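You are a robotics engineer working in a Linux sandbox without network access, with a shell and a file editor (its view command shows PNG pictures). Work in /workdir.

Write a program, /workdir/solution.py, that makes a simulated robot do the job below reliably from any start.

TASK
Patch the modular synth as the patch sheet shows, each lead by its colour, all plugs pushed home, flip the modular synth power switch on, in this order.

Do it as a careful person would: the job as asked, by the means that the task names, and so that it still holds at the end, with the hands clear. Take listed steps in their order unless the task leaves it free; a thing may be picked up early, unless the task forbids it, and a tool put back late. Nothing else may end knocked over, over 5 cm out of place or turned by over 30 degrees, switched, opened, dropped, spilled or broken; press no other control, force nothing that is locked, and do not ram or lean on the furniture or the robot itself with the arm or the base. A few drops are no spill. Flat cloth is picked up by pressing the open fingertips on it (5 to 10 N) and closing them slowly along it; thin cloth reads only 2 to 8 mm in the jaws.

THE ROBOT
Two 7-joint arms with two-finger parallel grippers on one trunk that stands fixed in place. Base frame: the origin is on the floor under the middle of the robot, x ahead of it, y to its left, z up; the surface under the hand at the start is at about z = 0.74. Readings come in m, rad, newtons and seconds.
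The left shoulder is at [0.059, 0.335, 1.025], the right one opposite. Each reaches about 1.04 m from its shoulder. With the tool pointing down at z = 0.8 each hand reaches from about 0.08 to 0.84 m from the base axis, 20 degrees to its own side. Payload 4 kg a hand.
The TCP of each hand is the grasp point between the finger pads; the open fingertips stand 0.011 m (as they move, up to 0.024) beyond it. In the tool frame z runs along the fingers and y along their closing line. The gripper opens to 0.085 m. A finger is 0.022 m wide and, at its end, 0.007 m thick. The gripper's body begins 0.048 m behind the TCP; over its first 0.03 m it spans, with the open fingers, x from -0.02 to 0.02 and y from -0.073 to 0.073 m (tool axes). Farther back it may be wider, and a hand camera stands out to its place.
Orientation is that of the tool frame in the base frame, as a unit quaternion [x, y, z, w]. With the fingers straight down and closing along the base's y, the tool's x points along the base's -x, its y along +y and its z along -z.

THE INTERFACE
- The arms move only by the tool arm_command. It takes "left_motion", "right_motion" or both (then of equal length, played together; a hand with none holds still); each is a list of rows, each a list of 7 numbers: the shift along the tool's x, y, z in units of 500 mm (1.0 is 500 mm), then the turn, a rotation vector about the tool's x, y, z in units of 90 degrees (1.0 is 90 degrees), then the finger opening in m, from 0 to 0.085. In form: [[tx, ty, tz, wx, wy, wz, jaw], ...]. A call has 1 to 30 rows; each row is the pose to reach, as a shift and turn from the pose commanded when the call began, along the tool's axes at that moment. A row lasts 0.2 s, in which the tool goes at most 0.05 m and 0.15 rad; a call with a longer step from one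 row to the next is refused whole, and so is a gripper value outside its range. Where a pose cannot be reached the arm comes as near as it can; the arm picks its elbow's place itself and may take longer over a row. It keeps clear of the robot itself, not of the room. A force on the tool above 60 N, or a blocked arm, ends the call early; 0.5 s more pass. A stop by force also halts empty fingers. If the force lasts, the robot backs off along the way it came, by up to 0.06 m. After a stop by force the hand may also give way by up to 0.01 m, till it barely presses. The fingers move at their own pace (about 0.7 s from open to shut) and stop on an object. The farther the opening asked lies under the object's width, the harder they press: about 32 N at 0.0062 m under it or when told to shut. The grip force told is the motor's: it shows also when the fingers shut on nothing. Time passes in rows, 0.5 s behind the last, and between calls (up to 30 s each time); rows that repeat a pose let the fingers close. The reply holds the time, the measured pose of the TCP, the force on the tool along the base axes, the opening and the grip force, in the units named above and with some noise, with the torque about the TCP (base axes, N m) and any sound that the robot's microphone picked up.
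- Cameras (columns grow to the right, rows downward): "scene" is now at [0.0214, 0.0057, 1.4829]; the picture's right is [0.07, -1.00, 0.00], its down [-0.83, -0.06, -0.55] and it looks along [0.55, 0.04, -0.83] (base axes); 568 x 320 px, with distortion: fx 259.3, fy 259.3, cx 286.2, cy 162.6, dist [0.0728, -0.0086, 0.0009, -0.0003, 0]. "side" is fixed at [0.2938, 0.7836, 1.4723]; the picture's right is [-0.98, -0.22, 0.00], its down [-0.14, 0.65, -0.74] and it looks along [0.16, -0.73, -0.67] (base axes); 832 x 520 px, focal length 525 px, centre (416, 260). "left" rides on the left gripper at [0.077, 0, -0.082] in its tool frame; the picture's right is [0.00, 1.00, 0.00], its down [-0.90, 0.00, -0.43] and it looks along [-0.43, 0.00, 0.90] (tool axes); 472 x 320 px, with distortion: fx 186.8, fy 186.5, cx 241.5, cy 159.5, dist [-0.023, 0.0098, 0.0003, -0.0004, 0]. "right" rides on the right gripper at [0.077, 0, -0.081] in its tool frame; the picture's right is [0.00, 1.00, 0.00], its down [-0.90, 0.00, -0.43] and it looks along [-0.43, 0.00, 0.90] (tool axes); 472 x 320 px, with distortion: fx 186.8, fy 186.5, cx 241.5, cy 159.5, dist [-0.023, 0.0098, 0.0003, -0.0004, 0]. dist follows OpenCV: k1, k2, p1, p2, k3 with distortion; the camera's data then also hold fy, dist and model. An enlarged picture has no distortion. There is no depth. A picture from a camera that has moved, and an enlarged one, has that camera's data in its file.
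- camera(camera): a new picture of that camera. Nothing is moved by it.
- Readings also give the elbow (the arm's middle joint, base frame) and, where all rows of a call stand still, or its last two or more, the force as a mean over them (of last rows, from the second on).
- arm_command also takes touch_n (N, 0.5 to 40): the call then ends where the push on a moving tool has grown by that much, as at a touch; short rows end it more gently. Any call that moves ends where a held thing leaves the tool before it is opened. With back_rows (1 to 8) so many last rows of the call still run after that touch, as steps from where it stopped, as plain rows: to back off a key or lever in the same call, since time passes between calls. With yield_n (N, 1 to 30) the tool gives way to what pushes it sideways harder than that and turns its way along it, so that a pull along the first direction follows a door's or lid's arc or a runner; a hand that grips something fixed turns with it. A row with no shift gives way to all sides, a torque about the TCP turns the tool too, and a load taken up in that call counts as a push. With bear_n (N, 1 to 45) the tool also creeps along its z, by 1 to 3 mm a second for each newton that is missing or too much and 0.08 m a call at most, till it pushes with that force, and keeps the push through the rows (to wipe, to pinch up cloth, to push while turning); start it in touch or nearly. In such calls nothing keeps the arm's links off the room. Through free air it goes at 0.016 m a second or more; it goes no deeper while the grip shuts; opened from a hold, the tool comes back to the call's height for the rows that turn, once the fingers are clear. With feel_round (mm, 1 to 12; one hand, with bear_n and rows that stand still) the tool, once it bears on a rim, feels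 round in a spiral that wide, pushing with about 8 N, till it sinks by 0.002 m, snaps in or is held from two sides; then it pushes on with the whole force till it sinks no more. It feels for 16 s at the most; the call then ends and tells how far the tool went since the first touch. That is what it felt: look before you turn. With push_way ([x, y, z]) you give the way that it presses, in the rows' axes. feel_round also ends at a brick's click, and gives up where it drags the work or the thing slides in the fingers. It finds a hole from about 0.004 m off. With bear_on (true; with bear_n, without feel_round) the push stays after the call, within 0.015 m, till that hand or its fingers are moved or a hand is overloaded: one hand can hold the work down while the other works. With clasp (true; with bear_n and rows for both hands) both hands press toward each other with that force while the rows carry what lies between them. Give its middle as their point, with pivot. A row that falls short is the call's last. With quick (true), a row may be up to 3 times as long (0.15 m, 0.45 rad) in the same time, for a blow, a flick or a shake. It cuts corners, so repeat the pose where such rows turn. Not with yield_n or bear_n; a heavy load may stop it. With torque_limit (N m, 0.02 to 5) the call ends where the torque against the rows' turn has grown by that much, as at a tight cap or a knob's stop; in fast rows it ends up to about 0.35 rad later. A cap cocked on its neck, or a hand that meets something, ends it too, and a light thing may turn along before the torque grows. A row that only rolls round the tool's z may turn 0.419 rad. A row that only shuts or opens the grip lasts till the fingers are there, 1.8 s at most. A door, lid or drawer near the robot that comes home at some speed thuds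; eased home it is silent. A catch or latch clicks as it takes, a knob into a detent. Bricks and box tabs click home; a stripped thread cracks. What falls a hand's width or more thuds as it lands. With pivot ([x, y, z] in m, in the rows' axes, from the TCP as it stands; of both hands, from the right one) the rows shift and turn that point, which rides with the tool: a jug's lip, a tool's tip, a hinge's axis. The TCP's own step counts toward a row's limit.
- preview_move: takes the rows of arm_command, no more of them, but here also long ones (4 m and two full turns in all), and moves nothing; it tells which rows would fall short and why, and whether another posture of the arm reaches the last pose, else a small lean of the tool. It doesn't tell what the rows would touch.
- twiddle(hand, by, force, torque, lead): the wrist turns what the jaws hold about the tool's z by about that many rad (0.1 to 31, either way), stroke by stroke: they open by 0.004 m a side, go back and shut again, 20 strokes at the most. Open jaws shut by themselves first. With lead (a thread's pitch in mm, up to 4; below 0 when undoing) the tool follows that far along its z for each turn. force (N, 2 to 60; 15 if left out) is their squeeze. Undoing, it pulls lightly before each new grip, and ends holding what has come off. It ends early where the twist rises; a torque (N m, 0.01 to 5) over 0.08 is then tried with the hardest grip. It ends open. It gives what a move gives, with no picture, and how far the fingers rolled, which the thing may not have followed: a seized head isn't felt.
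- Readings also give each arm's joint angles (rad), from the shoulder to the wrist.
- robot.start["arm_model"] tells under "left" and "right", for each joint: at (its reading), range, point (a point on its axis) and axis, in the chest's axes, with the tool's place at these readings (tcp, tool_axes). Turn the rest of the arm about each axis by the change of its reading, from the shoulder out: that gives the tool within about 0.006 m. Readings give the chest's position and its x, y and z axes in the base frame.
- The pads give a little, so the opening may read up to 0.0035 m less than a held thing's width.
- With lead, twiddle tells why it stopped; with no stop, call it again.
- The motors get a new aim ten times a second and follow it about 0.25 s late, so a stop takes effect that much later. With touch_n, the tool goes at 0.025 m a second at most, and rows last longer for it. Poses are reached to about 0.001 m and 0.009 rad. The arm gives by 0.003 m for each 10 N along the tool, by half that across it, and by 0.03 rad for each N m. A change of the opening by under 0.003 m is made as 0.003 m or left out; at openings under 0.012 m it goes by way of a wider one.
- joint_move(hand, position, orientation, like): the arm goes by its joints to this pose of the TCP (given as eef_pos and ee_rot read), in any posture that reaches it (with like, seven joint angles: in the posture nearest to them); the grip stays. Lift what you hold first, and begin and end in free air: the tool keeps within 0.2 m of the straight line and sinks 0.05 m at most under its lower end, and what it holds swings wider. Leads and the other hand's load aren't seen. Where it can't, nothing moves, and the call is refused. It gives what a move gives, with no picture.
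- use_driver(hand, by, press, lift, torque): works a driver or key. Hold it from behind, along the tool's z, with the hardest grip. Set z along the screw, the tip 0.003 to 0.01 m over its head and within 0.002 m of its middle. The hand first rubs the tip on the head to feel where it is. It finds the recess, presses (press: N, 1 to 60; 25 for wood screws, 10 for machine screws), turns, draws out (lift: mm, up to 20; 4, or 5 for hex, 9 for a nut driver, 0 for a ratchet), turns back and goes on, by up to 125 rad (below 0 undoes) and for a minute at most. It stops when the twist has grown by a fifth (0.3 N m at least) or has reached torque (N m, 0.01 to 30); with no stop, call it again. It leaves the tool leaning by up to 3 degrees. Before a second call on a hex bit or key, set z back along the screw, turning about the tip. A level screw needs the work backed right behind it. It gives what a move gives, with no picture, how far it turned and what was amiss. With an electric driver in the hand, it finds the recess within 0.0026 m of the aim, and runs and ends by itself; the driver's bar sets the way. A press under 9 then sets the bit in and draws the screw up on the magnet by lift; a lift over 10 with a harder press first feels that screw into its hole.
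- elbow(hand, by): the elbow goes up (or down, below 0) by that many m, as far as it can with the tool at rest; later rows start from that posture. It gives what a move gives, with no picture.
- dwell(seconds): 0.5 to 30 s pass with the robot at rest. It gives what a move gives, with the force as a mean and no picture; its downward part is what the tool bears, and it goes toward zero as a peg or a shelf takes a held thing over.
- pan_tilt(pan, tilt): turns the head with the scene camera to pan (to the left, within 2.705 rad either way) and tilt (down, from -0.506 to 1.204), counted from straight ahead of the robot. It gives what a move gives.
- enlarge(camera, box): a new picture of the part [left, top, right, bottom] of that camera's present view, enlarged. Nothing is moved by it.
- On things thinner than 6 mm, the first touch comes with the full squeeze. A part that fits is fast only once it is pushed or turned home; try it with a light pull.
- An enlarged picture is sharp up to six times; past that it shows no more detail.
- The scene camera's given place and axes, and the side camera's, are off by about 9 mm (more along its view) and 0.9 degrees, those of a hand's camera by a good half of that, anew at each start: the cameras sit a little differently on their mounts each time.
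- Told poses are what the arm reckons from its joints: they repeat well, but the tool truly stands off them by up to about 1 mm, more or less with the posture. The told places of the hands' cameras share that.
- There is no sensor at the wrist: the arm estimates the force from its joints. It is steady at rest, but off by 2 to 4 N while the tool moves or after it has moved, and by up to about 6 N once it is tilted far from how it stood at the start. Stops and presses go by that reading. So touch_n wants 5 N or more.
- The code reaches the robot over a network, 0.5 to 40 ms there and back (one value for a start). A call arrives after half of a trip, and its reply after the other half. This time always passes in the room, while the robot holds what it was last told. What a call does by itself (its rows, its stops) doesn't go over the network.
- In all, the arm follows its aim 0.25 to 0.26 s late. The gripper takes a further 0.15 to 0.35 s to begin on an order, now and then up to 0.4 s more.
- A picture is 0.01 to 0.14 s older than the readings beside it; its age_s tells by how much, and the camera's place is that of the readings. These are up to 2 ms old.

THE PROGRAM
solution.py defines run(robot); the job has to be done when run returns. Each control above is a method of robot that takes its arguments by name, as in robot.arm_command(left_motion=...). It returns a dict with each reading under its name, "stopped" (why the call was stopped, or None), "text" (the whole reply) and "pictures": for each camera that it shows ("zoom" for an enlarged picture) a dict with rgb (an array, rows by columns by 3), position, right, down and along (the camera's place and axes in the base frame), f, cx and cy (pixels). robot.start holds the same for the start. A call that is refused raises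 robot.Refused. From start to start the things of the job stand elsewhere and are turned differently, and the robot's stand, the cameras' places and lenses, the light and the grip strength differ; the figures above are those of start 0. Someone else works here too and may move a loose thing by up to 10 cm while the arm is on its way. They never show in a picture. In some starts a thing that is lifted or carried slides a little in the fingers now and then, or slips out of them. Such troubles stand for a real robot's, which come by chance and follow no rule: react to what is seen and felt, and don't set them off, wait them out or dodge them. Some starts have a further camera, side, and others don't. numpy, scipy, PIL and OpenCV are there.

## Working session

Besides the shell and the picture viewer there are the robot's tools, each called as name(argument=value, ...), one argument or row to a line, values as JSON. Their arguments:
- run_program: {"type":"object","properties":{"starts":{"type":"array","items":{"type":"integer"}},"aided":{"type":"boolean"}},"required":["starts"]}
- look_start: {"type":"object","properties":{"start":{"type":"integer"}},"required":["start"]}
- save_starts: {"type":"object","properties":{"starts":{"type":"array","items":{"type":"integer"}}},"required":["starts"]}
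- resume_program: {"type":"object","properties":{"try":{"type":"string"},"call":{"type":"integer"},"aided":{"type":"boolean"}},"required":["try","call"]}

Start 0 reads:
time_s: 0.0
left_eef_pos: [0.4928, 0.2294, 1.0684]
left_ee_rot: [-0.001, 1.0, 0.0, 0.0]
left_ft_force: [0.0, 0.0, 0.0]
left_ft_torque: [0.0, 0.0, 0.0]
left_finger_gap: 0.0853
left_finger_force: 0.1
left_joint angles: [-0.099, 0.365, -0.482, 1.381, 0.166, 1.436, 2.761]
left_elbow: [0.2059, 0.3512, 1.4189]
right_eef_pos: [0.4214, -0.1857, 1.1441]
right_ee_rot: [-0.001, 1.0, 0.0, 0.002]
right_ft_force: [0.0, 0.0, 0.0]
right_ft_torque: [0.0, 0.0, 0.0]
right_finger_gap: 0.0853
right_finger_force: 0.0
right_joint angles: [-0.159, 0.241, -0.721, 1.33, 0.161, 1.627, 2.606]
right_elbow: [0.154, -0.3521, 1.434]
chest position: [-0.0, 0.0002, 1.0245]
chest axes: [[1.0, 0.0004, 0.0], [-0.0004, 1.0, 0.0], [0.0, 0.0, 1.0]]
head pan, tilt: [0.073, 0.986]
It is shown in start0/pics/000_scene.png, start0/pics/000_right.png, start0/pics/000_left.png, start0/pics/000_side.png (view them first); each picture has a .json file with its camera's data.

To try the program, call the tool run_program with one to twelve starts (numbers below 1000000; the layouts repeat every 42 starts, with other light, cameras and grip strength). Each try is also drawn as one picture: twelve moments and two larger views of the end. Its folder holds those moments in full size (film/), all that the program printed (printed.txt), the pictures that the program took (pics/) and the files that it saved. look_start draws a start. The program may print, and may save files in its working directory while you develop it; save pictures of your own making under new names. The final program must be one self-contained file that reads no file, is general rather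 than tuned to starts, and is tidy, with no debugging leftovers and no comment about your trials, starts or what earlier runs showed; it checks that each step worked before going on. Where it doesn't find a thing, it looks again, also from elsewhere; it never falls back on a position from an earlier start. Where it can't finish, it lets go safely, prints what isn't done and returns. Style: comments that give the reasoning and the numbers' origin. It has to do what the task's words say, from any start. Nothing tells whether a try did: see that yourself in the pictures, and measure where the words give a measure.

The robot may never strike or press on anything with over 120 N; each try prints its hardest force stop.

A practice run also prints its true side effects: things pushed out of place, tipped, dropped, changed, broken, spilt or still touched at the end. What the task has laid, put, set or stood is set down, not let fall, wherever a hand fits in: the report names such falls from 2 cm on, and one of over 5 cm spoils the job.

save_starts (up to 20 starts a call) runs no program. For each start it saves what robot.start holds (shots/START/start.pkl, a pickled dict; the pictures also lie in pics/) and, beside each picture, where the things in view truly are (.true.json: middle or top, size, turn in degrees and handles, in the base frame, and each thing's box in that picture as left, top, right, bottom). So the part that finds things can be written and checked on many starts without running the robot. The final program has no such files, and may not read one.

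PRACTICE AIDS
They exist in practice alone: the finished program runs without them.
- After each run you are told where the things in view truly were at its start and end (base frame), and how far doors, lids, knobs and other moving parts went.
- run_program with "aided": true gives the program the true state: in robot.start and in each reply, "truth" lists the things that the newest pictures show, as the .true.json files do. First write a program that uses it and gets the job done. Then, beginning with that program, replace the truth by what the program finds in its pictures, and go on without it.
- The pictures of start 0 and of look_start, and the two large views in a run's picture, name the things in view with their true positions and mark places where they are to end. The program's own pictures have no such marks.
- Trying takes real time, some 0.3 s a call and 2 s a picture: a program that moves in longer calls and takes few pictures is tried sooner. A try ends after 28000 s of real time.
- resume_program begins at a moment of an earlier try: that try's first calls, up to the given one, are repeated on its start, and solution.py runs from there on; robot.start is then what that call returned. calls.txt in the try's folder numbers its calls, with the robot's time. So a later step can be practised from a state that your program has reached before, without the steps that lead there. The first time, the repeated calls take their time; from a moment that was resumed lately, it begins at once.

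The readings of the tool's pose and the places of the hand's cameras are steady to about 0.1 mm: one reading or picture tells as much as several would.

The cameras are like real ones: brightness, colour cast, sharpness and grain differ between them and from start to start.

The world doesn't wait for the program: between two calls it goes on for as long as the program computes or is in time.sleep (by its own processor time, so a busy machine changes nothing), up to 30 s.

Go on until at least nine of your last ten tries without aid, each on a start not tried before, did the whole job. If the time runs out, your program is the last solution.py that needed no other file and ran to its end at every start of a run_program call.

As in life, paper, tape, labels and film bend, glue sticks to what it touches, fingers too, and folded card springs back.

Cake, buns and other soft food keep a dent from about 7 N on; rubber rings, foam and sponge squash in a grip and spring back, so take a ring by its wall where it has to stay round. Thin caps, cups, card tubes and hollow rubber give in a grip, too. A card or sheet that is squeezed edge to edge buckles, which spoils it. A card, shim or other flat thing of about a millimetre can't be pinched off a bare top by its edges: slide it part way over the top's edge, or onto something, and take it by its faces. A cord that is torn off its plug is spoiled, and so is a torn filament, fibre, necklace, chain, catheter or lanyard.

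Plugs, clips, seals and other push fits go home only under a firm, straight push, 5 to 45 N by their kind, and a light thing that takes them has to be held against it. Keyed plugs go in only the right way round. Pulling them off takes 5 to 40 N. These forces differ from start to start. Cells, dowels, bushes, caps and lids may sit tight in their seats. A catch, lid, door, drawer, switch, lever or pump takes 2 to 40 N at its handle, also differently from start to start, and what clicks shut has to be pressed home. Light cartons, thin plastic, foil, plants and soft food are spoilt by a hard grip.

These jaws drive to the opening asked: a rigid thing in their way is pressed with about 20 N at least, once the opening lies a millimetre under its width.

```bash
cd /workdir; ls -laR . | head -50; cat start0/pics/*.json; nproc; free -g; python -V
```

```text
.:
total 16
drwxr-xr-x  4 agent agent 4096 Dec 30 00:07 .
drwxr-xr-x 22 root  root  4096 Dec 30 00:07 ..
drwxr-xr-x  2 agent agent 4096 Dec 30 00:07 pics
drwxr-xr-x  3 agent agent 4096 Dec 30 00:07 start0

./pics:
total 8
drwxr-xr-x 2 agent agent 4096 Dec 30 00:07 .
drwxr-xr-x 4 agent agent 4096 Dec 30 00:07 ..

./start0:
total 12
drwxr-xr-x 3 agent agent 4096 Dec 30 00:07 .
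drwxr-xr-x 4 agent agent 4096 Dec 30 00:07 ..
drwxr-xr-x 2 agent agent 4096 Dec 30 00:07 pics

./start0/pics:
total 1532
drwxr-xr-x 2 agent agent   4096 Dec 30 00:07 .
drwxr-xr-x 3 agent agent   4096 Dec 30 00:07 ..
-rw-r--r-- 1 agent agent    272 Jan  1  1970 000_left.json
-rw-r--r-- 1 agent agent 233433 Jan  1  1970 000_left.png
-rw-r--r-- 1 agent agent    273 Jan  1  1970 000_right.json
-rw-r--r-- 1 agent agent 232443 Jan  1  1970 000_right.png
-rw-r--r-- 1 agent agent    276 Jan  1  1970 000_scene.json
-rw-r--r-- 1 agent agent 278129 Jan  1  1970 000_scene.png
-rw-r--r-- 1 agent agent    199 Jan  1  1970 000_side.json
-rw-r--r-- 1 agent agent 796876 Jan  1  1970 000_side.png
{"position": [0.415, 0.2289, 1.1495], "right": [-0.0013, 1.0, 0.0007], "down": [0.9026, 0.0008, 0.4305], "along": [0.4305, 0.0012, -0.9026], "f": 186.8, "cx": 241.5, "cy": 159.5, "fy": 186.5, "dist": [-0.023, 0.0098, 0.0003, -0.0004, 0], "model": "radial", "age_s": 0.028}{"position": [0.3443, -0.1861, 1.2252], "right": [-0.0004, 1.0, 0.0014], "down": [0.901, -0.0003, 0.4339], "along": [0.4338, 0.0014, -0.901], "f": 186.8, "cx": 241.5, "cy": 159.5, "fy": 186.5, "dist": [-0.023, 0.0098, 0.0003, -0.0004, 0], "model": "radial", "age_s": 0.018}{"position": [0.0214, 0.0057, 1.4829], "right": [0.0729, -0.9973, 0.0], "down": [-0.8316, -0.0608, -0.552], "along": [0.5505, 0.0402, -0.8338], "f": 259.3, "cx": 286.2, "cy": 162.6, "fy": 259.3, "dist": [0.0728, -0.0086, 0.0009, -0.0003, 0], "model": "radial", "age_s": 0.041}{"position": [0.2938, 0.7836, 1.4723], "right": [-0.9765, -0.2156, 0.0], "down": [-0.1444, 0.6541, -0.7425], "along": [0.1601, -0.7251, -0.6698], "f": 525.1, "cx": 416.0, "cy": 260.0, "age_s": 0.098}2
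               total        used        free      shared  buff/cache   available
Mem:               3           0           3           0           0           3
Swap:              0           0           0
Python 3.13.15
```

View /workdir/start0/pics/000_scene.png

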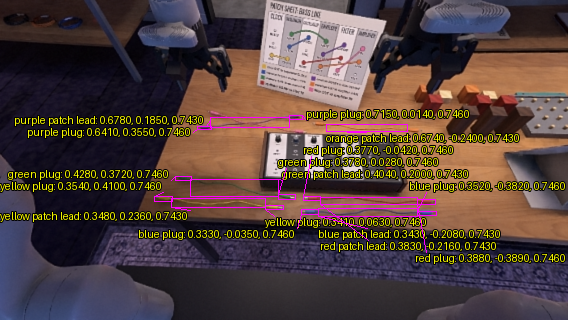

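View /workdir/start0/pics/000_right.png

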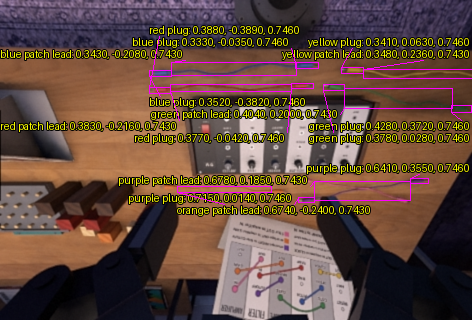

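View /workdir/start0/pics/000_left.png

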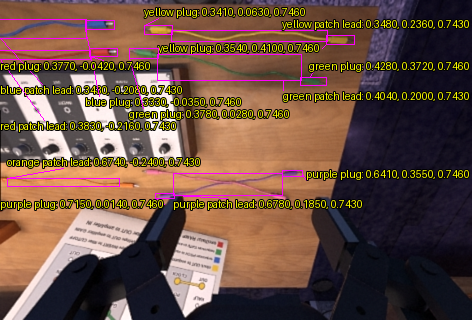

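View /workdir/start0/pics/000_side.png

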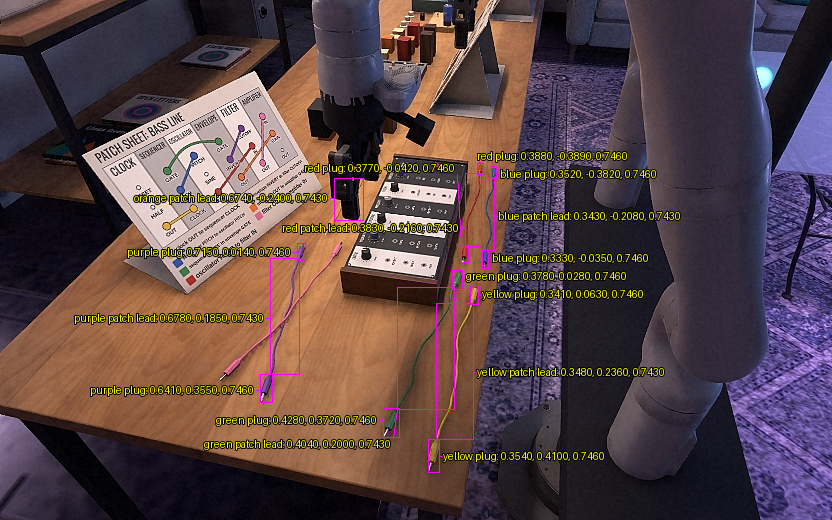

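save_starts(
  starts=[0,1,2,3,4,5,6,7,8,9,10,11,12,13,14,15,16,17,18,19],
)

```text
shots/0: start.pkl, pics/000_scene.true.json, pics/000_right.true.json, pics/000_left.true.json, pics/000_side.true.json
shots/1: start.pkl, pics/000_scene.true.json, pics/000_right.true.json, pics/000_left.true.json, pics/000_side.true.json
shots/2: start.pkl, pics/000_scene.true.json, pics/000_right.true.json, pics/000_left.true.json, pics/000_side.true.json
shots/3: start.pkl, pics/000_scene.true.json, pics/000_right.true.json, pics/000_left.true.json, pics/000_side.true.json
shots/4: start.pkl, pics/000_scene.true.json, pics/000_right.true.json, pics/000_left.true.json, pics/000_side.true.json
shots/5: start.pkl, pics/000_scene.true.json, pics/000_right.true.json, pics/000_left.true.json, pics/000_side.true.json
shots/6: start.pkl, pics/000_scene.true.json, pics/000_right.true.json, pics/000_left.true.json, pics/000_side.true.json
shots/7: start.pkl, pics/000_scene.true.json, pics/000_right.true.json, pics/000_left.true.json, pics/000_side.true.json
shots/8: start.pkl, pics/000_scene.true.json, pics/000_right.true.json, pics/000_left.true.json, pics/000_side.true.json
shots/9: start.pkl, pics/000_scene.true.json, pics/000_right.true.json, pics/000_left.true.json, pics/000_side.true.json
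shots/10: start.pkl, pics/000_scene.true.json, pics/000_right.true.json, pics/000_left.true.json, pics/000_side.true.json
shots/11: start.pkl, pics/000_scene.true.json, pics/000_right.true.json, pics/000_left.true.json, pics/000_side.true.json
shots/12: start.pkl, pics/000_scene.true.json, pics/000_right.true.json, pics/000_left.true.json, pics/000_side.true.json
shots/13: start.pkl, pics/000_scene.true.json, pics/000_right.true.json, pics/000_left.true.json, pics/000_side.true.json
shots/14: start.pkl, pics/000_scene.true.json, pics/000_right.true.json, pics/000_left.true.json, pics/000_side.true.json
shots/15: start.pkl, pics/000_scene.true.json, pics/000_right.true.json, pics/000_left.true.json, pics/000_side.true.json
shots/16: start.pkl, pics/000_scene.true.json, pics/000_right.true.json, pics/000_left.true.json, pics/000_side.true.json
shots/17: start.pkl, pics/000_scene.true.json, pics/000_right.true.json, pics/000_left.true.json, pics/000_side.true.json
shots/18: start.pkl, pics/000_scene.true.json, pics/000_right.true.json, pics/000_left.true.json, pics/000_side.true.json
shots/19: start.pkl, pics/000_scene.true.json, pics/000_right.true.json, pics/000_left.true.json, pics/000_side.true.json
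```

```bash
cd /workdir; ls shots/0 shots/0/pics; cat shots/0/pics/000_side.true.json; echo; python -c "
import pickle
d=pickle.load(open('shots/0/start.pkl','rb'))
for k,v in d.items():
    if k=='pictures':
        for c,p in v.items(): print(c,{a:(b if a!='rgb' else b.shape) for a,b in p.items()})
    else: print(k,repr(v))
"; pip list 2>/dev/null
```

```text
shots/0:
pics
start.pkl

shots/0/pics:
000_left.json
000_left.png
000_left.true.json
000_right.json
000_right.png
000_right.true.json
000_scene.json
000_scene.png
000_scene.true.json
000_side.json
000_side.png
000_side.true.json
{"time_s": 0.0, "things": [{"name": "yellow patch lead", "centre": [0.348, 0.236, 0.743], "corners": [[0.353, 0.382, 0.746], [0.342, 0.091, 0.746], [0.342, 0.091, 0.746], [0.353, 0.382, 0.746]], "top_z": 0.746, "box": [436, 303, 473, 439]}, {"name": "yellow plug", "centre": [0.354, 0.41, 0.746], "size": [0.011, 0.011, 0.044], "yaw": -7.0, "tilt": 90, "foot_top_z": [0.74, 0.751], "box": [428, 439, 439, 472]}, {"name": "yellow plug", "centre": [0.341, 0.063, 0.746], "size": [0.011, 0.011, 0.044], "yaw": -7.0, "tilt": 90, "foot_top_z": [0.74, 0.751], "box": [470, 285, 478, 304]}, {"name": "blue patch lead", "centre": [0.343, -0.208, 0.743], "corners": [[0.335, -0.063, 0.746], [0.351, -0.354, 0.746], [0.351, -0.354, 0.746], [0.335, -0.063, 0.746]], "top_z": 0.746, "box": [485, 177, 494, 250]}, {"name": "blue plug", "centre": [0.333, -0.035, 0.746], "size": [0.011, 0.011, 0.044], "yaw": -1.0, "tilt": 90, "foot_top_z": [0.74, 0.751], "box": [482, 250, 488, 268]}, {"name": "blue plug", "centre": [0.352, -0.382, 0.746], "size": [0.011, 0.011, 0.044], "yaw": -1.0, "tilt": 90, "foot_top_z": [0.74, 0.751], "box": [491, 166, 496, 178]}, {"name": "green patch lead", "centre": [0.404, 0.2, 0.743], "corners":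 [[0.382, 0.056, 0.746], [0.382, 0.056, 0.746], [0.424, 0.345, 0.746], [0.424, 0.345, 0.746]], "top_z": 0.746, "box": [397, 287, 454, 409]}, {"name": "green plug", "centre": [0.428, 0.372, 0.746], "size": [0.011, 0.011, 0.044], "yaw": -13.0, "tilt": 90, "foot_top_z": [0.74, 0.751], "box": [383, 408, 399, 437]}, {"name": "green plug", "centre": [0.378, 0.028, 0.746], "size": [0.011, 0.011, 0.044], "yaw": -12.0, "tilt": 90, "foot_top_z": [0.74, 0.751], "box": [452, 270, 462, 289]}, {"name": "red patch lead", "centre": [0.383, -0.216, 0.743], "corners": [[0.378, -0.07, 0.746], [0.387, -0.361, 0.746], [0.387, -0.361, 0.746], [0.378, -0.07, 0.746]], "top_z": 0.746, "box": [465, 173, 481, 246]}, {"name": "red plug", "centre": [0.377, -0.042, 0.746], "size": [0.011, 0.011, 0.044], "yaw": -2.0, "tilt": 90, "foot_top_z": [0.74, 0.751], "box": [461, 245, 468, 262]}, {"name": "red plug", "centre": [0.388, -0.389, 0.746], "size": [0.011, 0.011, 0.044], "yaw": -2.0, "tilt": 90, "foot_top_z": [0.74, 0.751], "box": [477, 163, 483, 174]}, {"name": "purple patch lead", "centre": [0.678, 0.185, 0.743], "corners": [[0.645, 0.327, 0.746], [0.71, 0.042, 0.746], [0.71, 0.042, 0.746], [0.645, 0.327, 0.746]], "top_z": 0.746, "box": [270, 258, 299, 374]}, {"name": "purple plug", "centre": [0.641, 0.355, 0.746], "size": [0.011, 0.011, 0.044], "yaw": 4.0, "tilt": 90, "foot_top_z": [0.74, 0.751], "box": [260, 374, 272, 402]}, {"name": "purple plug", "centre": [0.715, 0.014, 0.746], "size": [0.011, 0.011, 0.044], "yaw": 8.0, "tilt": 90, "foot_top_z": [0.74, 0.751], "box": [297, 243, 305, 260]}, {"name": "orange patch lead", "centre": [0.674, -0.24, 0.743], "corners": [[0.681, -0.094, 0.746], [0.668, -0.386, 0.746], [0.668, -0.386, 0.746], [0.681, -0.094, 0.746]], "top_z": 0.746, "box": [334, 178, 363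, 220]}]}
stopped None
text 'time_s: 0.0\nleft_eef_pos: [0.4928, 0.2294, 1.0684]\nleft_ee_rot: [-0.001, 1.0, 0.0, 0.0]\nleft_ft_force: [0.0, 0.0, 0.0]\nleft_ft_torque: [0.0, 0.0, 0.0]\nleft_finger_gap: 0.0853\nleft_finger_force: 0.1\nleft_joint angles: [-0.099, 0.365, -0.482, 1.381, 0.166, 1.436, 2.761]\nleft_elbow: [0.2059, 0.3512, 1.4189]\nright_eef_pos: [0.4214, -0.1857, 1.1441]\nright_ee_rot: [-0.001, 1.0, 0.0, 0.002]\nright_ft_force: [0.0, 0.0, 0.0]\nright_ft_torque: [0.0, 0.0, 0.0]\nright_finger_gap: 0.0853\nright_finger_force: 0.0\nright_joint angles: [-0.159, 0.241, -0.721, 1.33, 0.161, 1.627, 2.606]\nright_elbow: [0.154, -0.3521, 1.434]\nchest position: [-0.0, 0.0002, 1.0245]\nchest axes: [[1.0, 0.0004, 0.0], [-0.0004, 1.0, 0.0], [0.0, 0.0, 1.0]]\nhead pan, tilt: [0.073, 0.986]'
time_s 0.0
left_eef_pos [0.4928, 0.2294, 1.0684]
left_ee_rot [-0.001, 1.0, 0.0, 0.0]
left_ft_force [0.0, 0.0, 0.0]
left_ft_torque [0.0, 0.0, 0.0]
left_finger_gap 0.0853
left_finger_force 0.1
left_joint angles [-0.099, 0.365, -0.482, 1.381, 0.166, 1.436, 2.761]
left_elbow [0.2059, 0.3512, 1.4189]
right_eef_pos [0.4214, -0.1857, 1.1441]
right_ee_rot [-0.001, 1.0, 0.0, 0.002]
right_ft_force [0.0, 0.0, 0.0]
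right_ft_torque [0.0, 0.0, 0.0]
right_finger_gap 0.0853
right_finger_force 0.0
right_joint angles [-0.159, 0.241, -0.721, 1.33, 0.161, 1.627, 2.606]
right_elbow [0.154, -0.3521, 1.434]
chest position [-0.0, 0.0002, 1.0245]
chest axes [[1.0, 0.0004, 0.0], [-0.0004, 1.0, 0.0], [0.0, 0.0, 1.0]]
head pan, tilt [0.073, 0.986]
scene {'position': array([0.0214, 0.0057, 1.4829]), 'right': array([ 0.0729, -0.9973,  0.    ]), 'down': array([-0.8316, -0.0608, -0.552 ]), 'along': array([ 0.5505,  0.0402, -0.8338]), 'f': 259.3, 'cx': 286.2, 'cy': 162.6, 'fy': 259.3, 'dist': array([ 0.0728, -0.0086,  0.0009, -0.0003,  0.    ]), 'model': 'radial', 'age_s': 0.041, 'rgb': (320, 568, 3)}
right {'position': array([ 0.3443, -0.1861,  1.2252]), 'right': array([-4.0e-04,  1.0e+00,  1.4e-03]), 'down': array([ 9.010e-01, -3.000e-04,  4.339e-01]), 'along': array([ 0.4338,  0.0014, -0.901 ]), 'f': 186.8, 'cx': 241.5, 'cy': 159.5, 'fy': 186.5, 'dist': array([-0.023 ,  0.0098,  0.0003, -0.0004,  0.    ]), 'model': 'radial', 'age_s': 0.018, 'rgb': (320, 472, 3)}
left {'position': array([0.415 , 0.2289, 1.1495]), 'right': array([-1.3e-03,  1.0e+00,  7.0e-04]), 'down': array([9.026e-01, 8.000e-04, 4.305e-01]), 'along': array([ 0.4305,  0.0012, -0.9026]), 'f': 186.8, 'cx': 241.5, 'cy': 159.5, 'fy': 186.5, 'dist': array([-0.023 ,  0.0098,  0.0003, -0.0004,  0.    ]), 'model': 'radial', 'age_s': 0.028, 'rgb': (320, 472, 3)}
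side {'position': array([0.2938, 0.7836, 1.4723]), 'right': array([-0.9765, -0.2156,  0.    ]), 'down': array([-0.1444,  0.6541, -0.7425]), 'along': array([ 0.1601, -0.7251, -0.6698]), 'f': 525.1, 'cx': 416.0, 'cy': 260.0, 'age_s': 0.098, 'rgb': (520, 832, 3)}
arm_model {'left': {'at': [-0.09861, 0.36425, -0.48154, 1.38108, 0.1665, 1.43658, 2.76163], 'range': [[-3.05433, 3.05433], [-2.19911, 2.19911], [-3.05433, 3.05433], [0.03491, 2.53073], [-3.05433, 3.05433], [-2.04204, 2.04204], [-3.05433, 3.05433]], 'point': [[0.06, 0.33, -0.1284], [0.0595, 0.3353, 0.0], [0.1334, 0.3491, 0.1966], [0.2058, 0.3506, 0.3942], [0.3956, 0.2684, 0.3674], [0.4931, 0.2295, 0.3532], [0.493, 0.2292, 0.1857]], 'axis': [[0.0, 0.0, -1.0], [-0.0985, 0.9951, 0.0], [0.3545, 0.0351, 0.9344], [0.3433, 0.9246, -0.165], [0.921, -0.3659, -0.1339], [0.3691, 0.9294, -0.0008], [-0.0004, -0.0007, -1.0]], 'slides': [False, False, False, False, False, False, False], 'tcp': [0.4929, 0.2291, 0.0437], 'tool_axes': [[-1.0, -0.0018, 0.0004], [-0.0018, 1.0, -0.0007], [-0.0004, -0.0007, -1.0]]}, 'right': {'at': [-0.159, 0.24086, -0.71995, 1.32959, 0.16022, 1.62577, 2.60508], 'range': [[-3.05433, 3.05433], [-2.19911, 2.19911], [-3.05433, 3.05433], [0.03491, 2.53073], [-3.05433, 3.05433], [-2.04204, 2.04204], [-3.05433, 3.05433]], 'point': [[0.06, -0.33, -0.1284], [0.0592, -0.3353, 0.0], [0.1077, -0.3495, 0.2043], [0.154, -0.3521, 0.4096], [0.3294, -0.2402, 0.4227], [0.4202, -0.186, 0.4288], [0.4207, -0.1859, 0.2614]], 'axis': [[0.0, 0.0, 1.0], [0.1583, 0.9874, 0.0], [-0.2355, 0.0377, -0.9711], [-0.5132, 0.8437, 0.1573], [-0.8577, -0.511, -0.0578], [-0.5117, 0.8592, -0.0021], [-0.0035, 0.0003, 1.0]], 'slides': [False, False, False, False, False, False, False], 'tcp': [0.4212, -0.1859, 0.1193], 'tool_axes': [[-1.0, -0.0006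, -0.0035], [-0.0006, 1.0, -0.0003], [0.0035, -0.0003, -1.0]]}}
```

save_starts(
  starts=[20,21,22,23,24,25,26,27,28,29,30,31,32,33,34,35,36,37,38,39],
)

```text
shots/20: start.pkl, pics/000_scene.true.json, pics/000_right.true.json, pics/000_left.true.json, pics/000_side.true.json
shots/21: start.pkl, pics/000_scene.true.json, pics/000_right.true.json, pics/000_left.true.json, pics/000_side.true.json
shots/22: start.pkl, pics/000_scene.true.json, pics/000_right.true.json, pics/000_left.true.json, pics/000_side.true.json
shots/23: start.pkl, pics/000_scene.true.json, pics/000_right.true.json, pics/000_left.true.json, pics/000_side.true.json
shots/24: start.pkl, pics/000_scene.true.json, pics/000_right.true.json, pics/000_left.true.json, pics/000_side.true.json
shots/25: start.pkl, pics/000_scene.true.json, pics/000_right.true.json, pics/000_left.true.json, pics/000_side.true.json
shots/26: start.pkl, pics/000_scene.true.json, pics/000_right.true.json, pics/000_left.true.json, pics/000_side.true.json
shots/27: start.pkl, pics/000_scene.true.json, pics/000_right.true.json, pics/000_left.true.json, pics/000_side.true.json
shots/28: start.pkl, pics/000_scene.true.json, pics/000_right.true.json, pics/000_left.true.json, pics/000_side.true.json
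shots/29: start.pkl, pics/000_scene.true.json, pics/000_right.true.json, pics/000_left.true.json, pics/000_side.true.json
shots/30: start.pkl, pics/000_scene.true.json, pics/000_right.true.json, pics/000_left.true.json, pics/000_side.true.json
shots/31: start.pkl, pics/000_scene.true.json, pics/000_right.true.json, pics/000_left.true.json, pics/000_side.true.json
shots/32: start.pkl, pics/000_scene.true.json, pics/000_right.true.json, pics/000_left.true.json, pics/000_side.true.json
shots/33: start.pkl, pics/000_scene.true.json, pics/000_right.true.json, pics/000_left.true.json, pics/000_side.true.json
shots/34: start.pkl, pics/000_scene.true.json, pics/000_right.true.json, pics/000_left.true.json, pics/000_side.true.json
shots/35: start.pkl, pics/000_scene.true.json, pics/000_right.true.json, pics/000_left.true.json, pics/000_side.true.json
shots/36: start.pkl, pics/000_scene.true.json, pics/000_right.true.json, pics/000_left.true.json, pics/000_side.true.json
shots/37: start.pkl, pics/000_scene.true.json, pics/000_right.true.json, pics/000_left.true.json, pics/000_side.true.json
shots/38: start.pkl, pics/000_scene.true.json, pics/000_right.true.json, pics/000_left.true.json, pics/000_side.true.json
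shots/39: start.pkl, pics/000_scene.true.json, pics/000_right.true.json, pics/000_left.true.json, pics/000_side.true.json
```

save_starts(
  starts=[40,41,42,43,44],
)

```text
shots/40: start.pkl, pics/000_scene.true.json, pics/000_right.true.json, pics/000_left.true.json, pics/000_side.true.json
shots/41: start.pkl, pics/000_scene.true.json, pics/000_right.true.json, pics/000_left.true.json, pics/000_side.true.json
shots/42: start.pkl, pics/000_scene.true.json, pics/000_right.true.json, pics/000_left.true.json, pics/000_side.true.json
shots/43: start.pkl, pics/000_scene.true.json, pics/000_right.true.json, pics/000_left.true.json, pics/000_side.true.json
shots/44: start.pkl, pics/000_scene.true.json, pics/000_right.true.json, pics/000_left.true.json, pics/000_side.true.json
```

```bash
cd /workdir; mkdir -p v; cat > mont.py <<'E'
import pickle,sys,numpy as np,cv2
from PIL import Image
def load(s): return pickle.load(open(f'shots/{s}/start.pkl','rb'))
for k,ss in enumerate([range(0,12),range(12,24),range(24,36),range(36,45)]):
    ims=[]
    for s in ss:
        im=load(s)['pictures']['scene']['rgb'].copy()
        cv2.putText(im,str(s),(5,20),0,0.7,(255,255,0),2)
        ims.append(im)
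    while len(ims)%3: ims.append(ims[0]*0)
    Image.fromarray(np.vstack([np.hstack(ims[i:i+3]) for i in range(0,len(ims),3)])).save(f'v/m{k}.png')
E
python mont.py; python -c "
import cv2,scipy,numpy,PIL;print(cv2.__version__,scipy.__version__,numpy.__version__,PIL.__version__)
import pkgutil;print([m.name for m in pkgutil.iter_modules() if 'site-p' in str(m.module_finder)])"; fc-list | head
```

```text
4.12.0 1.16.1 2.3.5 12.3.0
['OpenGL', 'PIL', 'absl', 'etils', 'fsspec', 'glfw', 'importlib_resources', 'mujoco', 'numpy', 'scipy', 'typing_extensions', 'zipp']bash: fc-list: command not found
```

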